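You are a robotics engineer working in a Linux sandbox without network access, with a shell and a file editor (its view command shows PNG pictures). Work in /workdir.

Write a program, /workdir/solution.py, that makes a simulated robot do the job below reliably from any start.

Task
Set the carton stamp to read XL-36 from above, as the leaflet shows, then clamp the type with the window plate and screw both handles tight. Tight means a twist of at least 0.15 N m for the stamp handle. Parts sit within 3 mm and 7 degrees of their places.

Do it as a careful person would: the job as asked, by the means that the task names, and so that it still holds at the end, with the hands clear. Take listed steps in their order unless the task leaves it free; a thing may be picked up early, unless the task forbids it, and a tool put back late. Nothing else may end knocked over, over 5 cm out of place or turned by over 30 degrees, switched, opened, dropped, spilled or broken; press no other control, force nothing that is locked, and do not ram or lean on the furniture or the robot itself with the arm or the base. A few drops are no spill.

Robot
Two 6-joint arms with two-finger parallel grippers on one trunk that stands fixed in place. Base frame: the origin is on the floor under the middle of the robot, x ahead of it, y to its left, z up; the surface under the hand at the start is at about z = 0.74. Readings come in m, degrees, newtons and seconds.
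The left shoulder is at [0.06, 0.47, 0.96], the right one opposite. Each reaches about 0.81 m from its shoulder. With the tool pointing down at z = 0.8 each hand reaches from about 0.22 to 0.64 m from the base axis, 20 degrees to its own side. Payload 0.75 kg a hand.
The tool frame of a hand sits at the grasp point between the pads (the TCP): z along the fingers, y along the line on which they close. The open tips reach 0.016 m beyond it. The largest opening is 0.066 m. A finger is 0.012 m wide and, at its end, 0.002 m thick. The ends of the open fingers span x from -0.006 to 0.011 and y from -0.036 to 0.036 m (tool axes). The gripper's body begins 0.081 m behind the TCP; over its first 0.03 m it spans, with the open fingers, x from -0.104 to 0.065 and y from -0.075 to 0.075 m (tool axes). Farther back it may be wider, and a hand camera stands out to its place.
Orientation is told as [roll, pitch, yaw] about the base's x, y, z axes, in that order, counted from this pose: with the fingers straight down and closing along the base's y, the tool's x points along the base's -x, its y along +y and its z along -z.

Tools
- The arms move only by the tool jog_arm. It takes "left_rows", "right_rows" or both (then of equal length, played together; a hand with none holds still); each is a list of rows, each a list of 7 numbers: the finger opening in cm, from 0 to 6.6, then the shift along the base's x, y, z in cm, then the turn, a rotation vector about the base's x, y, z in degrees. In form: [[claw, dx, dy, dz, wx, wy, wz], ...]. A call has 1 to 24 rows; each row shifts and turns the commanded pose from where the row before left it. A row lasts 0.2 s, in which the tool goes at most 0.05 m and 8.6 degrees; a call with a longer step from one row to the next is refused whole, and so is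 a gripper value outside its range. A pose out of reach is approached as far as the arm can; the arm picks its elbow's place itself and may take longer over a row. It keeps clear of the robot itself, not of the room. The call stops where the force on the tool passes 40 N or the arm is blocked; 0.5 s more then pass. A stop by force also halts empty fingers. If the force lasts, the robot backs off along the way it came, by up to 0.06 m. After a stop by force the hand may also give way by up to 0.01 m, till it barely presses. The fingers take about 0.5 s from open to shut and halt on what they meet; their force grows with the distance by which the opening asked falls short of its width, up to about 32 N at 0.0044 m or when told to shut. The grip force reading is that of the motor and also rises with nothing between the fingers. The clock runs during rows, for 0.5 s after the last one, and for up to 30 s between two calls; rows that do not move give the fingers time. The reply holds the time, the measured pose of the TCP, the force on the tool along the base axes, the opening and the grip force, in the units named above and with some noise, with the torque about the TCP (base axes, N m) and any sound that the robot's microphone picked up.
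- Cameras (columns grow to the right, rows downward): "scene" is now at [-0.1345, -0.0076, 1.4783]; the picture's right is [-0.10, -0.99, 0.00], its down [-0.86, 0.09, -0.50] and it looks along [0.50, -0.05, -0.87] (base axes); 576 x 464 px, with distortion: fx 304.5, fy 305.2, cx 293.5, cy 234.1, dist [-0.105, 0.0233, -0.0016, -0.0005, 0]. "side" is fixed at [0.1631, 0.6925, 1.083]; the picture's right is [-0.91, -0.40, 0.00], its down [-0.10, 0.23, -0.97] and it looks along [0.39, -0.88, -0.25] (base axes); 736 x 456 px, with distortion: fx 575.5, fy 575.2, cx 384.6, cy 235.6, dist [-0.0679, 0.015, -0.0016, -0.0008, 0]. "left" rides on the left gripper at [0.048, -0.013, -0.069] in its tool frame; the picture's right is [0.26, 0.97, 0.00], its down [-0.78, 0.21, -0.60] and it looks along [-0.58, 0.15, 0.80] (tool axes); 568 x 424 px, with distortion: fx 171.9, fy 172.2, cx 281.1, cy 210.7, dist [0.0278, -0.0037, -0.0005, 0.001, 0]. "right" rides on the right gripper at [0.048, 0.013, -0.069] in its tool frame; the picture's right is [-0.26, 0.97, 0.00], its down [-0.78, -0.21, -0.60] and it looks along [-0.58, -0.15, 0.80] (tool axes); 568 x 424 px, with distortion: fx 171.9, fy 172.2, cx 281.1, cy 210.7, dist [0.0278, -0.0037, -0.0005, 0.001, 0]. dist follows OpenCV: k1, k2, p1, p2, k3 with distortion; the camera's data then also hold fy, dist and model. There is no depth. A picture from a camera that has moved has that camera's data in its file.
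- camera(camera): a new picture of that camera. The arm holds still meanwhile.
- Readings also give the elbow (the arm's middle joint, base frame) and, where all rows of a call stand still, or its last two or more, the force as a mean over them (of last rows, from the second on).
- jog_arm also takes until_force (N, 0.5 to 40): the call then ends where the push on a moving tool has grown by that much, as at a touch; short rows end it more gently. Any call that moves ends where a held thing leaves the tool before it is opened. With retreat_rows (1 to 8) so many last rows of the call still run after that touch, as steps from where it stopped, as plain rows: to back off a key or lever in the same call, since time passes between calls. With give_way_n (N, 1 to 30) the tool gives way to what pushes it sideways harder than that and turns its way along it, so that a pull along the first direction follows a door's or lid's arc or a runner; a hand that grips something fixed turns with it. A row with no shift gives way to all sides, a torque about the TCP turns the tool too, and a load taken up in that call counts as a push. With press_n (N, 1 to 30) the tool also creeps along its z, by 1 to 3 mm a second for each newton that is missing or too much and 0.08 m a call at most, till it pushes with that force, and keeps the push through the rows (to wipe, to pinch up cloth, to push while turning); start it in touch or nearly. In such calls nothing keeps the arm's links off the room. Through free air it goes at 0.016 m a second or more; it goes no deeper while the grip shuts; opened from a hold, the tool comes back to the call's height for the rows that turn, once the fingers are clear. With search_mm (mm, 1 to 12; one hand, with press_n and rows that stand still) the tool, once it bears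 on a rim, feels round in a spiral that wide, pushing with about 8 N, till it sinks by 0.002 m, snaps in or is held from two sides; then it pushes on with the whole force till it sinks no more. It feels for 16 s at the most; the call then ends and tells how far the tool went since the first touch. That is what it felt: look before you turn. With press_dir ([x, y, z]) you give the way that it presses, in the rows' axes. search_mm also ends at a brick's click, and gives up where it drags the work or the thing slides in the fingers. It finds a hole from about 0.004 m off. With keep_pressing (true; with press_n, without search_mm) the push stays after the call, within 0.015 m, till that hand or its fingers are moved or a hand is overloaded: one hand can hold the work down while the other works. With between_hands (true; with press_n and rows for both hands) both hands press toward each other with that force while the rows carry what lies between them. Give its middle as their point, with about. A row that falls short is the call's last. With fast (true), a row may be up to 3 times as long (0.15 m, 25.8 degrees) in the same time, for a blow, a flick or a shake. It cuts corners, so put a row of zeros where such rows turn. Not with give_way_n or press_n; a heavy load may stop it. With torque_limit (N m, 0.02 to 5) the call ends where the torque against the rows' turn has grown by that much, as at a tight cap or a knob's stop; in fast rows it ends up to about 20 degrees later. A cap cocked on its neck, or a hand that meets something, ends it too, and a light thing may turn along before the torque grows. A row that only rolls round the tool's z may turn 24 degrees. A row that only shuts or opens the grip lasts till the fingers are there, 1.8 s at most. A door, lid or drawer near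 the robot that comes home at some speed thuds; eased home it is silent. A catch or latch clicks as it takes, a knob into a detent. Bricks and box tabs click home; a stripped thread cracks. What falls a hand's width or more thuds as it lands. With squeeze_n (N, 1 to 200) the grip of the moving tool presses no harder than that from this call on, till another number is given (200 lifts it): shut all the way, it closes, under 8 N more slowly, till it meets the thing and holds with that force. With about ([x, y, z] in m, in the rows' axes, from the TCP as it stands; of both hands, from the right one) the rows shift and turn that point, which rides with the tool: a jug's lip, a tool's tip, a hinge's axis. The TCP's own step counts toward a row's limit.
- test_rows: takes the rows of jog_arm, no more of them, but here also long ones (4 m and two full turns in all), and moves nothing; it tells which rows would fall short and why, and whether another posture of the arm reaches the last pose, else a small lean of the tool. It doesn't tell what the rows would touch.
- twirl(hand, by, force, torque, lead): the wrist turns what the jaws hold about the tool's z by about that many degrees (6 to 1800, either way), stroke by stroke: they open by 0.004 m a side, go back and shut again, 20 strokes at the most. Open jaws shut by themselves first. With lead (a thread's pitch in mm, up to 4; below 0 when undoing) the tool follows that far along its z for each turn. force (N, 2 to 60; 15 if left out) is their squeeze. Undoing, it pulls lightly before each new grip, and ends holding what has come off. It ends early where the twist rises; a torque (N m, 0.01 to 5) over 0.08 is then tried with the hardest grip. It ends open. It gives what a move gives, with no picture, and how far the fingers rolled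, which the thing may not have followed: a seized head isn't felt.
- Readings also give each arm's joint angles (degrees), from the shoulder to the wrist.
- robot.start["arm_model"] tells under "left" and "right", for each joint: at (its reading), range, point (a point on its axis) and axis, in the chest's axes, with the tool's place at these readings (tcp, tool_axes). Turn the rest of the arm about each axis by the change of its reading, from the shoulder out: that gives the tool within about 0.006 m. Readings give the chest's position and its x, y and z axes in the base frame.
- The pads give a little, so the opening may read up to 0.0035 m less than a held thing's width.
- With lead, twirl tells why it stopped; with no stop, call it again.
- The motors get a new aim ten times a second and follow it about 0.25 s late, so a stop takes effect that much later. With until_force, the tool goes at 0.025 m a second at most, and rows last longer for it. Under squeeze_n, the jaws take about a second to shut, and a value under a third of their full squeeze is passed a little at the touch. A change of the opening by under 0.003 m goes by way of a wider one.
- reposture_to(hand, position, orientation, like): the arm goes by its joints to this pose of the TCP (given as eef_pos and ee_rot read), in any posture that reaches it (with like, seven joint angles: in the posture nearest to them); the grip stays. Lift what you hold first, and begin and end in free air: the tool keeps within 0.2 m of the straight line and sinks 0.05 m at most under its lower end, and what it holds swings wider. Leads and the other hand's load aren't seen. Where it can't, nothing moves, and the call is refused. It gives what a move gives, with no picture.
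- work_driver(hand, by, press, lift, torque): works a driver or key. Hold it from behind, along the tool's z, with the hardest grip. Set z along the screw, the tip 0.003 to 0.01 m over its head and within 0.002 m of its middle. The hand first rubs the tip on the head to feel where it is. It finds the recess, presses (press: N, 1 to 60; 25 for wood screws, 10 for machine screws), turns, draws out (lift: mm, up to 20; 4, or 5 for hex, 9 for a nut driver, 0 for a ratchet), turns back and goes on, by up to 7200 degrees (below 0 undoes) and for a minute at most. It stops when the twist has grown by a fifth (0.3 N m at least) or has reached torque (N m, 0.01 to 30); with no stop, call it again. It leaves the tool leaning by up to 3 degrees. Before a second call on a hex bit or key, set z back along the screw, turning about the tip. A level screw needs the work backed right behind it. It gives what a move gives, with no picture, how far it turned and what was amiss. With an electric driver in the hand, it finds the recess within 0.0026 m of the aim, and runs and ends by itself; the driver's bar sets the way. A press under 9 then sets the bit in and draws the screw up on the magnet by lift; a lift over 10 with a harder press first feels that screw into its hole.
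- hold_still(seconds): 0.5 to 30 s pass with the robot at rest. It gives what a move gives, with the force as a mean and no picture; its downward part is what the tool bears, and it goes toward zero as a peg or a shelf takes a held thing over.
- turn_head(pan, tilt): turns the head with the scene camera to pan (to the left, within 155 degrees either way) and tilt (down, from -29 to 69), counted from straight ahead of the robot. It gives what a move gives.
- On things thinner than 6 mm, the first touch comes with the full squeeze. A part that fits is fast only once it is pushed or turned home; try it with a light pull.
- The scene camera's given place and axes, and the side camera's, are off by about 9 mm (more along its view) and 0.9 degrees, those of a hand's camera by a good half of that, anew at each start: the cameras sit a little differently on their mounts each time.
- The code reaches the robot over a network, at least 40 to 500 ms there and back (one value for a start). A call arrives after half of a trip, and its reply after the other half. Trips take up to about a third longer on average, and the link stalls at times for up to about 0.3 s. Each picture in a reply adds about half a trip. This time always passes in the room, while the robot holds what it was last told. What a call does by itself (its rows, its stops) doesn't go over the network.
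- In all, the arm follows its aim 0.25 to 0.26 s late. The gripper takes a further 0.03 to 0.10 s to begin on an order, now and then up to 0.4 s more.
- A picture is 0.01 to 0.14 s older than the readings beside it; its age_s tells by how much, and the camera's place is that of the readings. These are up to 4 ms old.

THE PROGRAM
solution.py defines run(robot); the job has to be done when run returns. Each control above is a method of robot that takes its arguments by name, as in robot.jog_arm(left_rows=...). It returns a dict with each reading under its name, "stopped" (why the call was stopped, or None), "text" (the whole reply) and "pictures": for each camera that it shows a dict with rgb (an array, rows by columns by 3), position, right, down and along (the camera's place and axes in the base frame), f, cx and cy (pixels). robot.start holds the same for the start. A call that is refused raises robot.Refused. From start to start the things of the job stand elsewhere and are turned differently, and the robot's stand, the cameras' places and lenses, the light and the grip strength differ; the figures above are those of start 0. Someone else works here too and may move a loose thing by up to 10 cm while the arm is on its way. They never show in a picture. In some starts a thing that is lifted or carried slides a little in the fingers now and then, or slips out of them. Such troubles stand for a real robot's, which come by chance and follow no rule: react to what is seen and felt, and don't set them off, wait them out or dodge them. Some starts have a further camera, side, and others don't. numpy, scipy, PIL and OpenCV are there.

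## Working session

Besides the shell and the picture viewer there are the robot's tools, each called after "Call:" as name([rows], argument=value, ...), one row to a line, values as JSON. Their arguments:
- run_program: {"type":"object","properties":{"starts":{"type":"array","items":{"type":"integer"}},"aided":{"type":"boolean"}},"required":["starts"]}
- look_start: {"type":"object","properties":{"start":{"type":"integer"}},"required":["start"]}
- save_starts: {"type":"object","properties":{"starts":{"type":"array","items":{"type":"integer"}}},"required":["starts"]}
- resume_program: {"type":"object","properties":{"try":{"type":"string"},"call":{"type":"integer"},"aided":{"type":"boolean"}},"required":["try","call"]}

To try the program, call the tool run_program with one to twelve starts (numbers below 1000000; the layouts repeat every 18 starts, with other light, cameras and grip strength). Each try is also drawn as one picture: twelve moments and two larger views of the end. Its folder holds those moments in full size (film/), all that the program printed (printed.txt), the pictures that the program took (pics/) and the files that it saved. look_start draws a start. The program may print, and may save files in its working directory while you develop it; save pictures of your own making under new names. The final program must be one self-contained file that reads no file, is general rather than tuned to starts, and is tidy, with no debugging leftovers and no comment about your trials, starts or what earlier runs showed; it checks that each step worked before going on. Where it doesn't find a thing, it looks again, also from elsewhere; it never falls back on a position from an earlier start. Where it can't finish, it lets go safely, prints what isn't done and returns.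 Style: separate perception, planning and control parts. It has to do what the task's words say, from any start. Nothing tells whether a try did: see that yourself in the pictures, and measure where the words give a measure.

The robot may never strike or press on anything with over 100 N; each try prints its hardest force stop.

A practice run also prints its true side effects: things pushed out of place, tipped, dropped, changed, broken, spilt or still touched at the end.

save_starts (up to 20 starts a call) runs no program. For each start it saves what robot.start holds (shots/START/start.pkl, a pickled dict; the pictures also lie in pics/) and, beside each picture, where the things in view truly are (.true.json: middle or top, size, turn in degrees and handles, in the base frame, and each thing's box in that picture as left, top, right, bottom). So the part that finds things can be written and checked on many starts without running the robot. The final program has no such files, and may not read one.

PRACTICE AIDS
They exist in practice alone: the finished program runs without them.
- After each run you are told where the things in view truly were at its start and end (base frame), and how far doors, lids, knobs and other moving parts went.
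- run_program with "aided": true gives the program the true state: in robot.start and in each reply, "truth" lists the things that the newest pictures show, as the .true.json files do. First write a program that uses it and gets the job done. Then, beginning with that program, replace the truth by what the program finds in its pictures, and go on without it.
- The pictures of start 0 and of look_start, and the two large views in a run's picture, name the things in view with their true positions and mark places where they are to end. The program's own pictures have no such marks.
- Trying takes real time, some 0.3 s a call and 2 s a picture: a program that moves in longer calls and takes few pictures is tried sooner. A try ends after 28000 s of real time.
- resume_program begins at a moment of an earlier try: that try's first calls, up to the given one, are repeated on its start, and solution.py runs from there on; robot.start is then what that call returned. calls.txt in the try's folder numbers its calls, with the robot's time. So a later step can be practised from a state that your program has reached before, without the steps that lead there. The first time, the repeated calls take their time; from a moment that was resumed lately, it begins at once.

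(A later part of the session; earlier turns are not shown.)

```bash
cd /workdir; cat src/d_parts.py
```

```text
# ======================================================================================
# Perception: finding the parts
# ======================================================================================

NEAR = 0.2


class Part:
    """A loose part as last seen; its range is the distance from which that was."""

    def __init__(self, shape, pose, seen_from=np.inf):
        self.shape, self.pose, self.range = shape, pose, seen_from
        self.inspected = self.visited = False

    @property
    def centre(self):
        return carry(self.pose, self.shape.centre)

    @property
    def pieces(self):
        return [carry(self.pose, piece) for piece in self.shape.pieces]

    @property
    def stands(self):
        return self.pose[2, 2] > np.cos(12 * DEG)


def screens_of(parts):
    """The solids with which these parts hide what is behind them."""
    return np.concatenate([np.zeros((0, 12, 4))] + [placed(part.shape.solids, part.pose) for part in parts])


def backdrop(tones, mask, blur):
    """The prevailing colour round each pixel among those of the mask."""
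    size = tones.shape[1::-1]
    small = (size[0] // 4, size[1] // 4)
    tones = cv2.resize(tones, small, interpolation=cv2.INTER_AREA)
    mask = cv2.resize(mask.astype(np.float32), small, interpolation=cv2.INTER_AREA) > 0.99
    level = np.median(tones[mask], axis=0) if mask.any() else np.zeros(3)
    for tolerance in (0.4, 0.2, 0.15):
        miss = tones - level
        oddness = (miss.mean(-1) / tolerance) ** 2 + (3 * (miss[..., 0] - miss[..., 2]) / tolerance) ** 2
        weights = (mask / (1 + oddness) ** 2).astype(np.float32)
        level = level + (cv2.GaussianBlur((miss * weights[..., None]).astype(np.float32), (0, 0), blur / 4)
                         / (cv2.GaussianBlur(weights, (0, 0), blur / 4)[..., None] + 0.01))
    return cv2.resize(level.astype(np.float32), size)


class Evidence:
    """How much each spot of a view looks like a type, a handle or the plate, from -1 to 1.

    The maps belong to a camera in the same place that looks straight down. Colours are judged
    against the board or the table round them; spots that show known things count 0.
    """

    SIZE, FOCAL = 640, 160

    def __init__(self, view, landmarks, known):
        self.view, self.landmarks = view, landmarks
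        self.screens = np.concatenate([landmarks.solids, screens_of(known)])
        self.plan = View({"rgb": np.zeros((self.SIZE, self.SIZE, 3)), "f": self.FOCAL, "cx": self.SIZE / 2,
                          "cy": self.SIZE / 2, "position": view.eye, "right": -Y, "down": -X, "along": -Z})
        rows, columns = (self.SIZE / 2 - np.mgrid[:self.SIZE, :self.SIZE]) / self.FOCAL
        floor = view.eye + view.eye[2] * np.dstack([rows, columns, 0 * rows - 1])
        self.plan.free = (view.shows(floor) & BOARD.near(floor)).astype(np.uint8)
        self.plan.free[[0, -1]] = self.plan.free[:, [0, -1]] = 0
        for piece in BOARD.lookalikes + [carry(landmarks.frame, FRAME.mouth)] + [
                piece for part in known for piece in part.pieces]:
            self.plan.paint(self.plan.free, self.plan.local(piece), 2)
        tones = np.log(cv2.GaussianBlur(sample(view.image, view.project(floor)), (0, 0), 0.7) + 3)
        on_board, blur = BOARD.covers(floor), self.FOCAL * 0.04 / max(view.eye[2], 0.1)
        contrast = tones - sum(mask[..., None] * backdrop(tones, mask * self.plan.free, blur)
                               for mask in (on_board, ~on_board))
        red, green, blue = np.moveaxis(contrast, -1, 0)
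        light = contrast.mean(-1)
        unlike_frame = (np.where(on_board, 0.8, 0.55) - blue + red) / 0.12
        ramps = {"dark": [(-light - 0.3) / 0.15, unlike_frame,
                          (blue - red - np.where(on_board, 0.11, 0.08)) / 0.06 + (-light - 0.8).clip(0) / 0.12],
                 "orange": [(red - blue - np.where(on_board, 0.1, 0.3)) / 0.06,
                            (red - green - np.where(on_board, 0.035, 0.1)) / 0.025],
                 "grey": [np.where(on_board, blue - red - 0.2, light - 0.25) / 0.08, (light + 0.35) / 0.1,
                          unlike_frame]}
        self.maps = {colour: (np.min(ramp, 0).clip(-1, 1) * self.plan.free).astype(np.float32)
                     for colour, ramp in ramps.items()}
        for piece in BOARD.wooden:
            self.plan.paint(self.maps["orange"], self.plan.local(piece), 2)
        self.patches = {colour: image.clip(0) for colour, image in self.maps.items()}

    def _pixels(self, points):
        offsets = points - self.plan.eye
        return self.SIZE / 2 + self.FOCAL * offsets[..., 1::-1] / np.minimum(offsets[..., 2:], -0.02)

    def _scale(self, point):
        """Pixels to a metre at the height of the point."""
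        return self.FOCAL / max(self.plan.eye[2] - point[2], 0.02)

    def _stamp(self, shape, pose):
        """The look of a part, 1 on its body and -1 on its sign, and the pixel of its middle."""
        outlines = [self._pixels(carry(pose, piece)) for piece in shape.seen_pieces]
        corner = np.floor(np.vstack(outlines).min(0)) - 1
        size = (np.vstack(outlines).max(0) - corner).astype(int) + 3
        fine = np.full(2 * size[::-1], 100, np.uint8)

        def fixed(pixels):
            return (16 * (2 * (pixels - corner) + 0.5)).astype(np.int32)

        for outline in outlines:
            cv2.fillConvexPoly(fine, cv2.convexHull(fixed(outline)), 200, shift=4)
        top = carry(pose, TYPE_TOP * Z)
        if shape.strokes and unit(self.plan.eye - top) @ pose[:3, 2] > 0.15:
            thickness = 2 * shape.STROKE * self._scale(top) * np.sqrt((self.plan.eye - top) @ pose[:3, 2]
                                                                      / (self.plan.eye - top)[2])
            cv2.polylines(fine, [fixed(self._pixels(carry(pose, stroke))) for stroke in shape.strokes],
                          False, 0, max(1, round(thickness - 1)), shift=4)
        stamp = cv2.resize(fine, tuple(size), interpolation=cv2.INTER_AREA).astype(np.float32) / 100 - 1
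        return stamp, corner + (size - 1) / 2

    def _slide(self, shape, pose, reach):
        """The best agreement that a level shift within the reach gives, and the shifted pose."""
        stamp, middle = self._stamp(shape, pose)
        centre = carry(pose, shape.centre)
        steps = round(reach * self._scale(centre))
        window = cv2.getRectSubPix(self.maps[shape.colour], tuple(np.add(stamp.shape[::-1], 2 * steps)), tuple(middle))
        _, agreement, _, (column, row) = cv2.minMaxLoc(cv2.matchTemplate(window, stamp, cv2.TM_CCORR))
        return agreement, shift(np.array([steps - row, steps - column, 0]) / self._scale(centre)) @ pose

    def _sinking(self, shape, pose):
        """How deep a part in this pose would lie in what supports it; negative if it floats."""
        points = carry(pose, shape.skin)
        points -= 2.5 * MM * unit((points - carry(pose, shape.centre)) * (1, 1, 0))
        return (self.landmarks.support(points) - points[:, 2]).max()

    def rate(self, shape, pose):
        """The agreement with a part, the same as a share, and the share of the part that is in sight."""
        stamp, middle = self._stamp(shape, pose)
        colours = cv2.getRectSubPix(self.maps[shape.colour], stamp.shape[::-1], tuple(middle))
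        agreement, seen = (stamp * colours).sum(), abs(stamp)[colours != 0].sum()
        return agreement, agreement / (seen + 1), seen / (abs(stamp).sum() + 1)

    def erase(self, pieces):
        """Leaves the spots of these pieces out from now on."""
        for piece in pieces:
            for image in (*self.maps.values(), *self.patches.values()):
                self.plan.paint(image, self.plan.local(piece), 3)

    def pass_over(self, colour, spot):
        """Leaves a spot out of the search for further patches."""
        cv2.circle(self.patches[colour], self._pixels(spot).astype(int), round(16 * MM * self._scale(spot)), 0, -1)

    def blob(self, colour):
        """The place of the largest patch of a colour that is left; or None."""
        height = 0.012
        scale = self._scale(height * Z)
        filled = cv2.morphologyEx(self.patches[colour], cv2.MORPH_CLOSE, np.ones((1 + round(6 * MM * scale),) * 2))
        _, strength, _, pixel = cv2.minMaxLoc(cv2.GaussianBlur(filled, (0, 0), 7 * MM * scale))
        return self.plan.on_level(pixel, height)[0] if strength > 0.4 else None

    def confirm(self, shape, pose):
        """The merit of a part that rests near this pose, 0 if it is not there, and its fitted pose."""
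        fit = Fit(shape, pose, [self.view], spreads((4, 4, 0.3), (0.3, 0.3, 8)), (3, 2, 1.5), self.screens,
                  carry(pose, shape.centre))
        agreement, share, in_sight = self.rate(shape, fit.pose)
        sound = (share > 0.3 and in_sight > 0.3 and fit.share > (0.6 if shape is PLATE else 0.42)
                 and abs(self._sinking(shape, fit.pose)) < 3 * MM)
        return sound * agreement * fit.share ** 2, fit.pose

    def recognise(self, shapes, standing, spot):
        """The part that explains a patch best, or None; the standing shapes are not tried lying."""
        guesses, reach = [], 80 * MM if PLATE in shapes else 16 * MM
        for level in np.unique(self.landmarks.support(spot + np.mgrid[-4:5, -4:5, 0:1].reshape(3, -1).T * reach / 4)):
            foot = self.plan.on_level(self._pixels(spot), level + 0.012)[0] - 0.012 * Z
            for shape in shapes:
                for rest, yaws in zip(shape.rests[:1 if shape in standing else None], shape.yaws):
                    agreement, pose = max((self._slide(shape, shift(foot) @ spin(Z, yaw) @ rest, reach)
                                           for yaw in yaws), key=lambda guess: guess[0])
                    if self._sinking(shape, pose) > -3 * MM:
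                        guesses.append((agreement, shape, pose))
        most = max([guess[0] for guess in guesses], default=0)
        finds = [self.confirm(shape, pose) + (shape,) for agreement, shape, pose in guesses
                 if agreement > 0.4 * most > 0]
        merit, pose, shape = max(finds, key=lambda find: find[0], default=(0, None, None))
        return Part(shape, pose, np.linalg.norm(self.view.eye - carry(pose, shape.centre))) if merit else None


def find_held(shape, pose, pads, view, screens):
    """The fit of a part that was last at this pose between the pads and may have slid; or None."""
    axes = np.kron(np.eye(2), pads[:3, :3])

    def fit(step, spread):
        return Fit(shape, nudge(pose, axes @ step, pads[:3, 3]), [view], axes @ np.diag(spread ** 2) @ axes.T,
                   (4, 3, 2, 1.5), screens, pads[:3, 3], pose)

    still = fit(np.zeros(6), spreads(1, 1))
    shifts, turns = ((0,), (0,)) if still.share > 0.85 else ((0,) + both(5 * MM), (0,) + both(14 * DEG))
    slid = max((fit(np.array([x, 0, z, 0, turn, 0]), spreads((5, 1, 5), (4, 12, 6)))
                for x in shifts for z in shifts for turn in turns), key=lambda fit: fit.matched)
    best = slid if slid.matched > 1.06 * still.matched else still
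    trace("held", shape.name, "%.2f/%d %.2f/%d" % (still.share, still.matched, slid.share, slid.matched), axes.T @ gap(still.pose, pose, pads[:3, 3]) / spreads(1, 1), axes.T @ gap(slid.pose, pose, pads[:3, 3]) / spreads(1, 1), best is slid)
    return best if best.share > 0.5 else None


def find_seated(part, view, screens):
    """The fit of a part that was last at its pose in the stamp; or None."""
    fits = [Fit(part.shape, shift(step * Y) @ part.pose, [view], spreads((1.5, 3, 1.5), 3), (4, 3, 2, 1.5), screens,
                part.centre, part.pose) for step in (0,) + both(3 * MM)]
    best = max(fits, key=lambda fit: fit.matched)
    trace("seated", part.shape.name, "%.2f/%d" % (best.share, best.matched), best.pose[:3, 3] / MM, gap(best.pose, part.pose)[3:] / DEG)
    return best if best.share > 0.5 and best.matched > 12 else None


class Site:
    """What is known of the frame, of the parts that sit in it and of those that are loose."""

    def __init__(self, board):
        self.room = np.concatenate([BOARD.surroundings, placed(ROOM, invert(board))])
        self.landmarks = Landmarks(np.eye(4))
        self.loose, self.seated = [], []

    @property
    def frame(self):
        return self.landmarks.frame

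    def solids(self, without=None):
        return np.concatenate([self.room, self.landmarks.solids] + [
            placed(part.shape.bulk, part.pose) for part in self.loose + self.seated if part is not without])

    def screens(self, parts):
        return np.concatenate([self.landmarks.solids, screens_of(parts)])

    def track_frame(self, view, held):
        """Follows the frame, and all that sits in it, where a view shows that it has moved."""
        def fit_from(pose):
            riders = placed(screens_of(self.seated), pose @ invert(self.frame))
            return Fit(FRAME, pose, [view], spreads((3, 3, 0.1), (0.05, 0.05, 2)), (4, 3, 2, 1.5),
                       np.concatenate([BOARD.solids, riders, screens_of(self.loose + held)]))

        fit = fit_from(self.frame)
        if fit.share < 0.6 and fit.expected > 60:
            guesses = [nudge(self.frame, step * spreads(7, 5) * sign) for step in np.eye(6)[[0, 1, 5]] for sign in (1, -1)]
            fit = max(map(fit_from, guesses + [spot_frame(view, both(0.28), both(0.33), 0)]),
                      key=lambda fit: fit.matched)
        step = gap(fit.pose, self.frame)
        trace("frame", "%.2f/%d" % (fit.share, fit.matched), step[[0, 1, 5]] / (MM, MM, DEG), step @ blurred(fit.information, spreads(0.25, 0.15)) @ step)
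        if fit.share > 0.6 and fit.matched > 40 and step @ blurred(fit.information, spreads(0.25, 0.15)) @ step > 9:
            for part in self.seated:
                part.pose = levelled(fit.pose) @ invert(self.frame) @ part.pose
            self.landmarks = Landmarks(levelled(fit.pose))

    def update(self, view, held=()):
        """Checks the loose parts that a view shows and adds those that are new in it."""
        evidence = Evidence(view, self.landmarks, self.seated + list(held))
        doubtful = []
        for part in sorted(self.loose, key=lambda part: np.linalg.norm(part.centre - view.eye)):
            distance, in_sight = np.linalg.norm(part.centre - view.eye), evidence.rate(part.shape, part.pose)[2]
            if in_sight > 0.3 and distance < max(1.3 * part.range, 0.3):
                merit, pose = evidence.confirm(part.shape, part.pose)
                if not merit or (distance < 0.8 * part.range > 0.8 * NEAR):
                    doubtful.append((part, in_sight))
                    continue
                if distance < max(1.3 * part.range, NEAR):
                    part.pose, part.range = pose, min(part.range, distance)
            evidence.erase(part.pieces)
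        found = self._discover(evidence, [part for part, _ in doubtful])
        for part, in_sight in doubtful:
            replaced = any(np.linalg.norm(new.centre - part.centre) < 14 * MM for new in found)
            _, share, left = evidence.rate(part.shape, part.pose)
            if replaced or (share < 0 and left > 0.25) or any(new.shape is part.shape is PLATE for new in found):
                self.loose.remove(part)
        self.loose += found

    def _discover(self, evidence, doubtful):
        sure = [part for part in self.loose + self.seated if part not in doubtful]
        standing = SPARES + [part.shape for part in sure if part.stands and part.inspected and part.shape in TYPES]
        found = []
        for shapes in (TYPES + SPARES, [HANDLE], [PLATE]):
            spots = [part.centre for part in doubtful if part.shape in shapes]
            for _ in range(0 if any(part.shape is PLATE is shapes[0] for part in sure) else 8):
                spot = spots.pop(0) if spots else evidence.blob(shapes[0].colour)
                if spot is None:
                    break
                part = evidence.recognise(shapes, standing, spot)
                if part and all(np.linalg.norm(part.centre - other.centre) > 11 * MM for other in sure + found):
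                    found.append(part)
                    evidence.erase(part.pieces)
                evidence.pass_over(shapes[0].colour, spot)
        return found
```

```bash
cd /workdir; cat src/e_motion.py src/f_planner.py
```

```text
# ======================================================================================
# Planning: reach, clearance, viewpoints and routes
# ======================================================================================

LOWEST_JOINTS = np.array([-120, -60, 28, -165, 12, -168]) * DEG
HIGHEST_JOINTS = np.array([120, 69, 150, 165, 123, 168]) * DEG
TRAVEL_HEIGHT = 66 * MM
DOWN = spin(Y, np.pi)


def leaning(azimuth, tilt, roll):
    """The tool pointing down with its wrist leaning to the azimuth; roll 0 puts its camera low."""
    return spin(Z, azimuth + np.pi) @ spin(Y, -tilt) @ DOWN @ spin(Z, roll)


def strain(joints):
    """How awkward postures are: 0 when easy, 1 at a joint's limit, infinite beyond."""
    room = np.minimum(joints - LOWEST_JOINTS, HIGHEST_JOINTS - joints)
    easy = np.array([10, 8, 18, 20, 15, 15]) * DEG
    return np.where(room.min(-1) < 0, np.inf, (np.clip(1 - room / easy, 0, 1) ** 2).max(-1))


def passable(path):
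    """Whether the postures keep near the joints' limits and follow each other without a leap."""
    beyond = np.maximum(LOWEST_JOINTS - path, path - HIGHEST_JOINTS)
    return (beyond < np.maximum(beyond[0], 0) + 6 * DEG).all() and (abs(np.diff(path, axis=0)) < 40 * DEG).all()


def effort(start, joints):
    """Roughly the seconds that it takes to go from one posture to others."""
    return (abs(joints - start) * (3.5, 3.5, 2, 1.6, 1.6, 1.6)).max(-1)


def nearby(solids, points, margin):
    """The solids that may come within the margin of the points."""
    corners = np.array(list(itertools.product(*zip(points.min(0), points.max(0)))))
    heights = corners @ solids[..., :3].reshape(-1, 3).T + solids[..., 3].ravel()
    return solids[heights.min(0).reshape(solids.shape[:2]).max(-1) < margin]


def clearance(solids, points, margins=0.0, enough=0.025):
    """The smallest gap between the solids and points with margins round them."""
    margins, smallest = np.broadcast_to(margins, len(points)), enough
    low = points[:, 2] < TRAVEL_HEIGHT
    for chosen in (low, ~low):
        near = nearby(solids, points[chosen], enough) if chosen.any() else ()
        if len(near):
            smallest = min(smallest, (distances(near, points[chosen]).min(-1) - margins[chosen]).min())
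    return smallest


def viewpoint(arm, solids, target, distance, sideways=None):
    """A tool pose from which the hand's camera sees the target well; or None.

    The camera looks down at it or, given a level direction, aslant from that side.
    """
    azimuths, tilts, rolls, ranges = np.array(list(itertools.product(
        np.arange(0, 360, 20) * DEG, np.arange(5, 66, 12) * DEG, np.arange(0, 360, 30) * DEG,
        distance * np.array([1, 1.25, 1.6])))).T
    tools = leaning(azimuths, tilts, rolls)
    sight = tools[:, :3, :3] @ unit(np.array([-0.12, -0.05 * arm.chain.sign, 1]))
    tools[:, :3, 3] = target - sight * ranges[:, None] - tools[:, :3, :3] @ arm.calibration.mount[:3, 3]
    joints = arm.calibration.joints(tools)
    wanted = -Z if sideways is None else -unit(sideways + Z)
    costs = (3 * strain(joints) + 0.5 * effort(arm.joints, joints) + 25 * (1 - sight @ wanted)
             + 8 * (ranges / distance - 1))
    skin = arm.hand.skin(WIDEST_OPENING)
    for index in np.argsort(costs)[:300]:
        points = carry(tools[index], skin)
        if (np.isfinite(costs[index]) and points[:, 2].min() > TRAVEL_HEIGHT - 6 * MM
                and clearance(solids, points) > 0.02):
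            return tools[index]
    return None


def straight(arm, start, goal, point=np.zeros(3)):
    """Postures that take a point of the tool along a line while the tool turns evenly."""
    pivot = carry(start, point)
    step = gap(goal, start, pivot)
    count = 2 + int(max(np.linalg.norm(step[:3]) / (5 * MM), np.linalg.norm(step[3:]) / (2 * DEG)))
    return arm.calibration.joints(np.array([nudge(start, share * step, pivot)
                                            for share in np.linspace(0, 1, count)]))


def lifting(arm, goal):
    """Postures straight up to a goal, as nearly as the joints' limits allow."""
    return np.clip(straight(arm, arm.tool, goal), np.minimum(LOWEST_JOINTS - 4 * DEG, arm.joints),
                   np.maximum(HIGHEST_JOINTS + 2 * DEG, arm.joints))


def hovering(arm, site, tool, load=NO_POINTS):
    """The tool pose, raised until the hand and its load can travel: over the stamp and all loose parts."""
    points = carry(tool, np.vstack([arm.hand.skin(0), arm.hand.skin(WIDEST_OPENING), load]))
    lift, stamp = max(TRAVEL_HEIGHT - points[:, 2].min(), 0), screens_of(site.seated)
    while clearance(stamp, points + lift * Z) < 14 * MM:
        lift += 4 * MM
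    return shift(lift * Z) @ tool


def route(arm, site, goal, load):
    """Postures that lift the hand and its load (points in the tool frame), cross over, go down."""
    skin, solids = np.vstack([arm.hand.skin(0), arm.hand.skin(WIDEST_OPENING), load]), site.solids()

    def raised(joints, height):
        tools = arm.calibration.tool(joints)
        lowest = carry(tools, skin)[..., 2].min(-1)
        lifted = arm.calibration.joints(shift(np.maximum(height - lowest, 0)[..., None] * Z) @ tools)
        return np.clip(joints + wrap(lifted - joints), LOWEST_JOINTS - 4 * DEG, HIGHEST_JOINTS + 2 * DEG)

    start = lifting(arm, hovering(arm, site, arm.tool, load))[-1]
    end = arm.calibration.joints(hovering(arm, site, goal, load))
    for height, drawn_in in itertools.product(TRAVEL_HEIGHT + np.array([0, 0.045, 0.09]), (0, 1, 2)):
        first, last = raised(start, height), raised(end, height)
        shares = np.linspace(0, 1, 6 + int(8 * effort(first, last)))[:, None]
        bow = drawn_in * np.sin(np.pi * shares) * np.array([0, -14, 18, 0, 0, 0]) * DEG
        across = raised(first + shares * (last - first) + bow, height)
        gaps = [clearance(solids, carry(tool, skin)) for tool in arm.calibration.tool(across)]
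        if min(gaps) >= min(12 * MM, gaps[0] - MM, gaps[-1] - MM):
            return np.vstack([straight(arm, arm.tool, arm.calibration.tool(first)), across,
                              straight(arm, arm.calibration.tool(last), goal)])
    raise Trouble(f"no clear way for the {arm.name} hand")


def paced(chain, path, speed):
    """One posture to a row along the path, with a gentle start and stop."""
    if not passable(path):
        raise Trouble("a move is out of the arm's reach")
    tools = chain.tool(path)
    shifts = np.linalg.norm(np.diff(tools[:, :3, 3], axis=0), axis=1)
    turns = Rotation.from_matrix(tools[1:, :3, :3] @ np.swapaxes(tools[:-1, :3, :3], 1, 2)).magnitude()
    progress = np.r_[0, np.cumsum(np.maximum(shifts / (0.2 * speed), turns / (7.6 * DEG)) + 1e-9)]
    count = int(np.ceil(progress[-1] + 0.9))
    paces = np.minimum(np.minimum(np.arange(count), np.arange(count)[::-1]) * 0.5 + 0.5, 1)
    marks = np.cumsum(paces) / paces.sum() * progress[-1]
    return np.array([np.interp(marks, progress, joint) for joint in path.T]).T
# ======================================================================================
# Planning: grasps, regrasps and turning strokes
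# ======================================================================================

STEEPEST_TILT = 63 * DEG
FINGER_ROOM = 10 * MM
SLEWS = np.array([0, 10, -10, 20, -20, 30, -30, 40, -40, 55, -55, 70, -70, 85, -85]) * DEG


class Move:
    """One pick and place. The grasp is the tool's pose in the frame of the part."""

    def __init__(self, arm, grasp, width, source, target, square, final):
        self.arm, self.grasp, self.width = arm, grasp, width
        self.source, self.target, self.square, self.final = source, target, square, final


def grasps_of(shape):
    """Tool poses all round each grip of a shape, in its frame, and the width held in each."""
    grasps, widths, angles = [], [], np.arange(0, 360, 5) * DEG
    for (axis, point, width, overreach), sign in itertools.product(shape.grips, (1, -1)):
        across, square = np.roll(axis, -1), np.eye(4)
        square[:3, :3] = np.c_[across, sign * axis, np.cross(across, sign * axis)]
        grasps.append(shift(point) @ spin(axis, angles) @ square @ shift(overreach * Z - Hand.TIP))
        widths.append(np.full(len(angles), width))
    return np.concatenate(grasps), np.concatenate(widths)


def tightness(room):
    return np.where(room > 0.3 * MM, 2 * (1 - np.minimum(room / (8 * MM), 1)) ** 2, np.inf)


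def ground_room(hand, tools):
    """How far the hand keeps above the board and the table."""
    extremes = carry(tools, hand.skin(0)[hand.extremes] * (1, 0, 1))
    return (extremes[..., 2] - BOARD.ground(extremes) - hand.margins[hand.extremes]).min(-1)


def reach_costs(arm, poses, grasps, skew=4 * DEG):
    """How awkward each grasp is for an arm with the part in each pose; infinite if it can't be."""
    ups = poses[:, 2, :3]
    usable = (ups @ grasps[:, :3, 2].T < -np.cos(STEEPEST_TILT)) & (abs(ups @ grasps[:, :3, 1].T) < np.sin(skew))
    rows, columns = np.nonzero(usable)
    tools = poses[rows] @ grasps[columns]
    tilts = np.arccos(np.clip(-tools[:, 2, 2], -1, 1))
    costs = np.full(usable.shape, np.inf)
    costs[rows, columns] = (4 * strain(arm.calibration.joints(tools)) + tightness(ground_room(arm.hand, tools))
                            + (tilts / (48 * DEG)) ** 3 + 0.3 * abs(tools[:, 2, 1]) / skew)
    return costs


def crowding(arm, solids, tool, opening):
    """The cost of having the hand this close to the solids, beyond that of the ground's nearness."""
    room = clearance(solids, carry(tool, arm.hand.skin(opening)), arm.hand.margins, 8 * MM)
    return max(tightness(room) - min(tightness(ground_room(arm.hand, tool)), 2), 0)


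def span(part, tool):
    """How far the fingers must be apart to pass a part."""
    return 2 * abs(carry(invert(tool) @ part.pose, part.shape.corners)[:, 1]).max()


def resting_places(part, others, turns):
    """Poses with each of the turns, at all yaws, on the free spots in front of the stamp."""
    spots = np.mgrid[-0.26:-0.05:0.038, -0.24:0.3:0.045, 0:1].reshape(3, -1).T
    spots[:, 2] = BOARD.ground(spots)
    radius = np.linalg.norm(part.shape.corners - part.shape.centre, axis=1).max() + 14 * MM
    rim = spin(Z, np.arange(12) * 30 * DEG)[:, :3, 0] * radius
    patch = np.vstack([0 * Z, rim / 2, rim]) + 5 * MM * Z
    spots = [spot for spot in spots
             if (BOARD.ground(spot + patch) == spot[2]).all() and clearance(others, spot + patch) > 4 * MM]
    return np.array([shift(spot) @ spin(Z, yaw) @ part.shape.resting(turn, 0 * Z) for spot in spots
                     for turn in turns for yaw in np.arange(0, 360, 15) * DEG]).reshape(-1, 4, 4)


class Transfer:
    """Finds the cheapest chain of picks and places that takes a part to its goal.

    Without a goal the part is just put somewhere else. Only a part that stands goes to its goal.
    """

    def __init__(self, arms, site, part, goal, avoided=()):
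        self.arms, self.part, self.others = arms, part, site.solids(without=part)
        shape = part.shape
        self.grasps, self.widths = grasps_of(shape)
        if part.stands and shape is HANDLE:
            sources, slews = part.pose @ spin(Z, shape.turns), 0 * shape.turns
        else:
            slews = SLEWS[:1 if shape is PLATE else None]
            sources = [nudge(part.pose, np.r_[0 * Z, slew * Z], part.centre) for slew in slews]
        turns = [np.eye(4)] if part.stands else [np.eye(4), turn_of(part.pose)]
        stops = resting_places(part, self.others, turns)
        goals = np.zeros((0, 4, 4)) if goal is None else goal @ spin(Z, shape.turns)
        self.poses = np.concatenate([sources, stops, goals])
        self.kinds = np.repeat(["source", "stop", "goal"], [len(sources), len(stops), len(goals)])
        self.costs = np.hstack([reach_costs(arm, self.poses, self.grasps) for arm in arms])
        self.costs[:len(sources)] += abs(slews[:, None]) / (4 * DEG)
        self.ready = self.poses[:, 2, 2] > np.cos(12 * DEG)
        self.ready[:len(sources)] &= slews == 0
        for arm, tool in avoided:
            miss = self.poses[:len(sources), None, :3, :3] @ self.grasps[:, :3, :3] - tool[:3, :3]
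            self.costs[:len(sources)] += 4 * np.hstack([(other is arm) & (np.linalg.norm(miss, axis=(2, 3)) < 0.4)
                                                        for other in arms])
        places = self.poses[:, :3, 3]
        away = np.linalg.norm(places - part.centre, axis=1)
        if goal is None:
            self.ends = np.where((self.kinds == "stop") & (away > 0.08), 4 * away, np.inf)
        else:
            self.ends = np.where(self.kinds == "goal", 0, np.inf)
            camera_low = (goals[:, None, 2, :3] @ self.grasps[:, :3, 0].T)[:, 0] < 0
            self.costs[self.kinds == "goal"] += (shape in TYPES) * 1.5 * np.tile(camera_low, len(arms))
            away += np.linalg.norm(places - goal[:3, 3], axis=1)
        self.tolls = np.where(self.kinds == "stop", 3 + 4 * away, np.where(self.kinds == "goal", 0, np.inf))
        self.checked = np.zeros(self.costs.shape, bool)

    def _chain(self):
        """The (pose, action, next pose) steps that are cheapest by the costs known so far."""
        remaining, ready, stages = self.ends, self.ready.astype(int), []
        for _ in range(1 if np.isfinite(self.ends[self.kinds == "stop"]).any() else 4):
            arrivals = self.costs + (remaining + self.tolls)[:, None]
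            targets = np.array([arrivals[self.kinds != "goal"].argmin(0), arrivals.argmin(0)])
            totals = self.costs + arrivals[targets, np.arange(targets.shape[1])][ready]
            stages.append((totals.argmin(1), targets))
            remaining = np.minimum(totals.min(1), self.ends)
        pose = remaining[self.kinds == "source"].argmin()
        chain = []
        while np.isfinite(remaining[pose]) and not np.isfinite(self.ends[pose]):
            actions, targets = stages.pop()
            chain.append((pose, actions[pose], targets[ready[pose], actions[pose]]))
            pose = chain[-1][2]
        return chain

    def _check(self, pose, action):
        arm, index = self.arms[action // len(self.grasps)], action % len(self.grasps)
        tool, width = self.poses[pose] @ self.grasps[index], self.widths[index]
        solids, spanned = self.others, width
        if self.part.shape is PLATE:
            solids = np.concatenate([solids, placed(PLATE.bulk, self.poses[pose])])
        elif self.kinds[pose] == "source":
            spanned = span(self.part, tool)
        self.costs[pose, action] += crowding(arm, solids, tool, spanned + FINGER_ROOM)
        if self.kinds[pose] == "goal":
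            self.costs[pose, action] += min(crowding(arm, self.others, tool, width - 3 * MM), 6)
        self.checked[pose, action] = True

    def first_move(self):
        """The first move of the cheapest chain that is clear of everything; or None."""
        for _ in range(300):
            chain = self._chain()
            if not chain:
                return None
            touched = [(pose, action) for source, action, target in chain for pose in (source, target)]
            if all(self.checked[entry] for entry in touched):
                source, action, target = chain[0]
                index = action % len(self.grasps)
                self.found = chain  # dev
                return Move(self.arms[action // len(self.grasps)], self.grasps[index], self.widths[index],
                            self.poses[source], self.poses[target], self.ready[source], self.kinds[target] == "goal")
            for pose in {pose for pose, _ in touched}:
                for action in np.flatnonzero(np.isfinite(self.costs[pose]) & ~self.checked[pose]):
                    self._check(pose, action)
        return None


def plan_move(arms, site, part, goal, avoided):
    """The part to move next and its move: towards the goal, or else a neighbour out of the way."""
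    neighbours = sorted((other for other in site.loose if other is not part and other.shape not in SPARES
                         and np.linalg.norm(other.centre - part.centre) < 0.08),
                        key=lambda other: np.linalg.norm(other.centre - part.centre))
    for moved, place in [(part, goal)] + [(other, None) for other in neighbours]:
        move = Transfer(arms, site, moved, place, avoided).first_move()
        if move:
            return moved, move
    part.inspected = part.visited = False
    raise Trouble(f"the {part.shape.name} is out of reach")


def plan_put_down(arm, site, part, grasp, width):
    """A free place where a held part can be set down, standing if that can be; or None."""
    others = site.solids()
    poses = resting_places(part, others, part.shape.rests)
    if not len(poses):
        return None
    costs = (reach_costs(arm, poses, grasp[None], 20 * DEG)[:, 0] + 3 * (poses[:, 2, 2] < 0.9)
             + 4 * np.linalg.norm(poses[:, :3, 3] - part.centre, axis=1))
    for index in np.argsort(costs)[:200]:
        if costs[index] + crowding(arm, others, poses[index] @ grasp, width + FINGER_ROOM) < np.inf:
            return poses[index]
    return None


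def plan_stroke(arms, site, handle):
    """The arm, the first grasp and the angle of the longest easy clockwise stroke on a handle."""
    others, turns = site.solids(without=handle), spin(Z, -np.arange(144) * 5 * DEG)
    grasps = grasps_of(HANDLE)[0]
    grasps = grasps[grasps[:, 2, 2] < -np.cos(41 * DEG)]
    strokes = []
    for arm in arms:
        for grasp, costs in zip(grasps, reach_costs(arm, handle.pose @ turns, grasps).T):
            tools = handle.pose @ turns @ grasp
            easy = [cost < 3.5 and crowding(arm, others, tool, 2 * BULB_RADIUS + FINGER_ROOM) < 0.5
                    for cost, tool in zip(costs[:72], tools)] * 2
            smooth = abs(np.diff(arm.calibration.joints(tools), axis=0)).max(1) < 13 * DEG
            first = 0
            for last in range(143):
                if not easy[last]:
                    first = last + 1
                elif not (smooth[last] and easy[last + 1]):
                    strokes.append((min(last - first, 50) * (2 - grasp[2, 2]) - costs[first:last + 1].mean(),
                                    arm, turns[first:last + 1] @ grasp))
                    first = last + 1
    _, arm, stroke = max(strokes, key=lambda stroke: stroke[0], default=(0, None, ()))
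    if len(stroke) < 7:
        raise Trouble("a handle cannot be turned")
    return arm, stroke[0], (len(stroke) - 1) * 5 * DEG
```

```bash
cd /workdir; cat src/g_control.py src/i_job.py
```

```text
# ======================================================================================
# Control: the soft arms
# ======================================================================================

class Arm:
    """Moves one arm, making up for the sag and the friction of its joints."""

    SAG = np.array([0, 0.15, 0.15, 0.55, 0.55, 0]) * DEG
    FRICTION = np.array([0.06, 0.15, 0.34, 0.12, 0.12, 0.1]) * DEG
    FRICTION_PER_LOAD = np.array([0, 0.085, 0, 0, 0, 0]) * DEG
    EASE = np.array([1, 0.65, 0.7, 1, 1, 1])
    ROLL_FRICTION = 0.05
    ROWS_PER_CALL = 24

    def __init__(self, robot, name):
        self.robot, self.name = robot, name
        sign = 1 if name == "right" else -1
        self.chain, self.hand = Chain(sign), Hand(sign)
        start = robot.start
        self.shoulder = shift(np.round(start["chest position"], 3) + start["arm_model"][name]["point"][1])
        self.mount = invert(self._tool_read(start)) @ View(start["pictures"][name]).stated
        self.calibration = self.command = None
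        self.lean, self.bias, self.adrift = np.zeros(6), np.zeros(6), False
        self.aperture = WIDEST_OPENING
        self._read(start)

    def _tool_read(self, reply):
        tool = shift(reply[f"{self.name}_eef_pos"])
        tool[:3, :3] = Rotation.from_euler("xyz", reply[f"{self.name}_ee_rot"], degrees=True).as_matrix()
        return tool @ DOWN

    def _read(self, reply):
        joints = np.delete(reply[f"{self.name}_joint angles"], 2) * DEG
        miss = reply[f"{self.name}_eef_pos"] - (self.shoulder @ self.chain.tool(joints))[:3, 3]
        self.joints = joints + np.linalg.pinv(self.chain.jacobian(joints, np.zeros(3))[:3], 0.05) @ miss
        self.opening = reply[f"{self.name}_width"]
        self.reply = reply

    @property
    def tool(self):
        return self.calibration.tool(self.joints)

    def _friction(self, joints):
        return self.FRICTION + self.FRICTION_PER_LOAD * abs(self.chain.loads(joints))

    def _aim(self, joints, lean):
        """The command, in the base frame, under which the joints come to rest at these angles."""
        aim = joints + self.bias - self.SAG * self.chain.loads(joints) + lean * self._friction(joints)
        return self.shoulder @ self.chain.tool(aim)

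    def reposture(self, joints):
        """Goes to the posture in free air; afterwards the command is known again."""
        self.bias, self.lean, self.adrift = np.zeros(6), np.zeros(6), False
        self.command = self._aim(joints, self.lean)
        orientation = Rotation.from_matrix((self.command @ DOWN)[:3, :3]).as_euler("xyz", degrees=True)
        self._read(self.robot.reposture_to(
            hand=self.name, position=self.command[:3, 3].tolist(), orientation=orientation.tolist(),
            like=np.insert(joints / DEG, 2, 0).tolist()))

    def _send(self, aims, **options):
        """Takes the command through the aims, a row each; tells why it stopped early, if so."""
        rows = []
        for aim in aims:
            step = gap(aim, self.command) / spreads(10, 1)
            count = 1 + int(max(np.linalg.norm(step[:3]) / 4.9, np.linalg.norm(step[3:]) / 8.5))
            rows += [[100 * self.aperture] + (step / count).tolist()] * count
            self.command = aim
        for first in range(0, len(rows), self.ROWS_PER_CALL):
            self._read(self.robot.jog_arm(
                **{f"{self.name}_rows": rows[first:first + self.ROWS_PER_CALL]}, **options))
            if self.reply["stopped"]:
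                self.command, self.adrift = self._aim(self.joints, 0 * self.lean), True
                return self.reply["stopped"]
        return None

    def follow(self, postures, free=True, **options):
        """Goes through the postures, a row each. In free air it learns from what is left over."""
        motions = np.diff(np.vstack([self.joints, postures]), axis=0)
        leans = []
        for motion in motions:
            self.lean = np.where(abs(motion) > 0.005 * DEG, np.sign(motion), self.lean)
            leans.append(self.lean)
        self.lean = np.clip(self.lean, -self.EASE, self.EASE)
        stopped = self._send(self._aim(np.vstack([self.joints, postures, postures[-1], postures[-1]]),
                                       np.array([leans[0]] + leans + [leans[-1], self.lean])), **options)
        if free and not stopped:
            self.bias = np.clip(self.bias + 0.7 * (postures[-1] - self.joints), -2 * DEG, 2 * DEG)
        return stopped

    def go(self, postures, free=True):
        stopped = self.follow(postures, free)
        if stopped:
            raise Trouble(f"the {self.name} arm stopped: {stopped}")

    def glide(self, goal, speed=0.1, free=True):
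        """Goes to the goal in a straight line."""
        self.go(paced(self.chain, straight(self, self.tool, goal), speed), free)

    def travel(self, path, speed=0.2):
        """Goes along a path that ends in free air."""
        self.bias *= 0.5
        self.go(paced(self.chain, path, speed))
        if self.adrift:
            self.reposture(path[-1])

    def settle(self, goal, point, spread, rounds=8):
        """Creeps up on the goal until the pose at a point of the tool is about within the spread.

        The stiffer joints move only when that is worth their uncertainty.
        """
        for tolerance in 1.15 ** np.arange(rounds):
            miss = gap(goal, self.tool, carry(self.tool, point)) / spread
            if abs(miss).max() <= tolerance:
                return
            slope = self.calibration.jacobian(self.joints, point) / spread[:, None]
            options = []
            for used in itertools.product((0, 1), repeat=3):
                step = np.linalg.lstsq(slope * (used + (1, 1, 1)), miss, rcond=1e-6)[0] * (used + (1, 1, 1))
                doubt = (step != 0) * (0.03 * DEG + 0.25 * self._friction(self.joints) * (step * self.lean <= 0))
                options.append((((slope @ step - miss) ** 2).sum() + ((slope * doubt) ** 2).sum(), tuple(step)))
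            self.go((self.joints + min(options)[1])[None])

    def grip(self, aperture, **options):
        """Opens or shuts the fingers with the arm at rest."""
        self.aperture = aperture
        return self._send([self.command], **options)

    def twist(self, before):
        """The clockwise twist about the vertical that the hand gives, having come from a posture."""
        roll = -self._tool_read(self.reply)[:3, 2] @ self.reply[f"{self.name}_torque"]
        rolled = np.clip(self.chain.sign * (self.joints - before)[5] / DEG, -1, 1)
        return (roll - self.ROLL_FRICTION * rolled) / -self.tool[2, 2]

    def picture(self):
        """A view from the hand's camera with the fingers marked; the joints are read from it."""
        view = View(self.robot.camera(camera=self.name)["pictures"][self.name])
        tool = invert(self.shoulder) @ view.stated @ invert(self.mount)
        miss = gap(tool, self.chain.tool(self.joints))
        self.joints = self.joints + np.linalg.pinv(self.chain.jacobian(self.joints, np.zeros(3)), 0.02) @ miss
        return view


class Hold:
    """A part between the fingers of a hand."""

    PADS = np.array([4, 0, 9]) * MM

    def __init__(self, arm, part, width):
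        self.arm, self.shape, self.width = arm, part.shape, width
        self.grasp, self.seen = invert(part.pose) @ arm.tool, False

    @property
    def part(self):
        return Part(self.shape, self.arm.tool @ invert(self.grasp))

    @property
    def firm(self):
        return self.arm.opening > 0.6 * min(self.width, TYPES[2].width)

    def measure(self, view, screens):
        """Finds out from a view of the hand's camera how the part sits, if it is seen."""
        tool = view.pose @ invert(self.arm.calibration.mount)
        fit = find_held(self.shape, tool @ invert(self.grasp), tool @ shift(self.PADS), view, screens)
        self.seen = fit is not None
        if fit:
            self.grasp = invert(fit.pose) @ self.arm.tool

    def move(self, pose, speed=0.04, free=True):
        self.arm.glide(pose @ self.grasp, speed, free)

    def settle(self, pose, spread):
        """Brings the origin of the part to the pose, as exactly as the joints allow."""
        self.arm.settle(pose @ self.grasp, invert(self.grasp)[:3, 3], spread)
# ======================================================================================
# The job
# ======================================================================================

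class Job:
    """Sets the types, lays the plate on them and screws the handles down.

    Places are poses in the axes of the stamp frame, so they follow it when it is moved.
    """

    PLATE_TOP = TYPE_TOP + PLATE_THICKNESS
    SNUG, TIGHT = 0.1, 0.26
    SEARCH = np.array([(0, 0), (-1, 0), (1, 0), (0, -1), (0, 1), (-2, 0), (2, 0)]) * 1.3 * MM
    MISHAPS_PER_STEP = 8

    def __init__(self, robot):
        self.cell, self.setbacks = Workcell(robot), (Trouble, robot.Refused)
        self.avoided, self.done = [], 0

    def steps(self):
        """The steps of the job in their order, each with its name."""
        steps = [("finding the stamp", self.cell.get_ready)]
        edge = SLOT_LENGTH / 2
        for shape in TYPES:
            place = shift((edge - shape.width / 2) * Y) @ spin(Z, -np.pi / 2)
            steps.append((f"setting the type {shape.name}", partial(self.install, shape, place, self.set_type)))
            edge -= shape.width + 0.15 * MM
        steps.append(("laying the window plate", partial(self.install, PLATE, shift(TYPE_TOP * Z), self.lay_plate)))
        for side, y in (("left", STUD_Y), ("right", -STUD_Y)):
            steps.append((f"fitting the {side} handle",
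                          partial(self.install, HANDLE, shift([0, y, THREAD_START]), self.fit_handle)))
        for side, index in (("left", -2), ("right", -1)):
            steps.append((f"running the {side} handle down", partial(self.run_down, index)))
        for grade, twist in (("snug", self.SNUG), ("tight", self.TIGHT)):
            for side, index in (("right", -1), ("left", -2))[::1 if grade == "snug" else -1]:
                steps.append((f"turning the {side} handle {grade}", partial(self.tighten, index, twist)))
        return steps

    def carry_out(self):
        """Takes the steps in their order, and leaves the hands open and clear whatever happens."""
        steps = self.steps()
        try:
            for name, step in steps[self.done:]:
                trace("step", name)
                self.persist(step)
                self.done, self.avoided = self.done + 1, []
        except (Lost, *self.setbacks) as trouble:
            print(f"Stopped because {trouble}. Not done: {'; '.join(name for name, _ in steps[self.done:])}.")
        self.cell.recover()
        self.cell.park()

    def persist(self, step):
        """Takes a step; after a mishap it frees the hand and begins the step again."""
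        for mishaps in itertools.count():
            try:
                if mishaps:
                    self.cell.recover()
                return step()
            except self.setbacks as trouble:
                trace("mishap", trouble)
                if mishaps == self.MISHAPS_PER_STEP:
                    raise

    def install(self, shape, place, seat):
        """Brings the part of a shape to its place, by as many regrasps as that needs."""
        cell = self.cell
        for _ in range(16):
            part = cell.find(shape)
            frame = cell.site.frame
            goal = frame @ shift(3 * MM * Z * (shape is PLATE)) @ place
            part, move = plan_move(cell.arms, cell.site, part, goal, self.avoided)
            trace("move", part.shape.name, move.arm.name, move.final, part.centre / MM, part.stands, move.target[:3, 3] / MM)
            self.avoided.append((move.arm, move.source @ move.grasp))
            if not cell.pick(part, move):
                self.avoided.pop()
            elif move.final:
                return seat(shift(place[:3, 3]) @ turn_of(invert(frame) @ move.target))
            else:
                self.avoided.clear()
                left = cell.set_down(move.target)
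                left.inspected = left.visited = part.stands and move.square
        raise Trouble(f"the {shape.name} does not get to its place")

    def enter(self, place, rim, spread, approach=np.zeros(2)):
        """Brings the foot of the held part over its place, and just past a rim of this height."""
        cell, hold = self.cell, self.cell.hold

        def at(height, offset):
            return cell.site.frame @ shift(np.r_[offset, height - place[2, 3]]) @ place

        cell.carry_over(at(place[2, 3], approach))
        if not (hold.seen and cell.can_place(at(max(place[2, 3], rim - 14 * MM), approach))):
            raise Trouble(f"the {hold.shape.name} sits badly in the fingers")
        hold.move(at(rim + 4 * MM, approach), 0.05)
        cell.look(take_stock=False)
        for offset in self.SEARCH:
            hold.settle(at(rim + 3 * MM, offset), spread)
            trace("aligned", gap(hold.part.pose, at(rim + 3 * MM, offset)) / spreads(1, 1))
            hold.move(at(rim - 5.5 * MM, offset), 0.012, free=False)
            trace("lowered", gap(hold.part.pose, at(rim, 0 * offset)) / spreads(1, 1))
            cell.look(take_stock=False)
            foot = hold.shape.corners[hold.shape.corners[:, 2] == 0]
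            trace("foot", carry(hold.part.pose, foot)[:, 2].max() / MM - rim / MM)
            if carry(hold.part.pose, foot)[:, 2].max() < rim - 2.2 * MM:
                return
            hold.move(at(rim + 4 * MM, offset), 0.02)
        raise Trouble(f"the {hold.shape.name} does not go in")

    def accept(self, place, slack):
        """Lets go of the held part and checks with a look that it sits in its place."""
        cell, site = self.cell, self.cell.site
        part = cell.release()
        part.pose = site.frame @ place
        site.seated.append(part)
        view = cell.look(take_stock=False)
        fit = find_seated(part, view, site.screens(site.seated[:-1]))
        if fit is None or (abs(gap(invert(site.frame) @ fit.pose, place)) > slack).any():
            site.seated.pop()
            raise Trouble(f"the {part.shape.name} is not in its place")
        if part.shape in TYPES:
            part.pose = fit.pose
        part.inspected = True

    def set_type(self, place):
        """Lowers the held type into the slot with some room and slides it up to the one before."""
        hold, site = self.cell.hold, self.cell.site
        room = min((place[1, 3] - hold.shape.width / 2 + SLOT_LENGTH / 2) / 2, 4 * MM)
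        entry = shift(-room * Y) @ place
        self.enter(entry, FRAME_TOP, spreads((0.5, 0.5 if room < 2 * MM else 1.2, 1.8), 1), (0, room - 4 * MM))
        hold.move(site.frame @ shift(0.5 * MM * Z) @ entry, 0.03, free=False)
        hold.move(site.frame @ shift([0, 2 * MM if room > 2 * MM else 0, -MM]) @ place, 0.015, free=False)
        trace("slid", gap(hold.part.pose, site.frame @ place) / spreads(1, 1))
        self.accept(place, spreads((2, 2.5, 2), 5))

    def lay_plate(self, place):
        """Threads the held plate on both studs and lets it down on the types."""
        hold, site = self.cell.hold, self.cell.site
        self.enter(place, STUD_TOP, spreads((0.4, 0.4, 1.8), (0.5, 1, 0.25)))
        hold.move(site.frame @ shift(3 * MM * Z) @ place, 0.02, free=False)
        trace("plate down", gap(hold.part.pose, site.frame @ place) / spreads(1, 1))
        self.accept(place, spreads(2, (1.5, 4, 3)))

    def fit_handle(self, place):
        """Puts the held handle on its stud."""
        hold, site = self.cell.hold, self.cell.site
        self.enter(place, STUD_TOP, spreads((0.4, 0.4, 1.8), (1.2, 1.2, 5)))
        hold.move(site.frame @ shift(-1.5 * MM * Z) @ place, 0.012, free=False)
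        trace("handle down", gap(hold.part.pose, site.frame @ place) / spreads(1, 1))
        self.accept(shift(place[:3, 3]), spreads((2.5, 2.5, 3), (8, 8, 180)))

    def run_down(self, index):
        Screwing(self.cell, self.cell.site.seated[index]).run_down(self.PLATE_TOP + 0.3 * MM)

    def tighten(self, index, twist):
        Screwing(self.cell, self.cell.site.seated[index]).tighten(twist)


def run(robot):
    Job(robot).carry_out()
```

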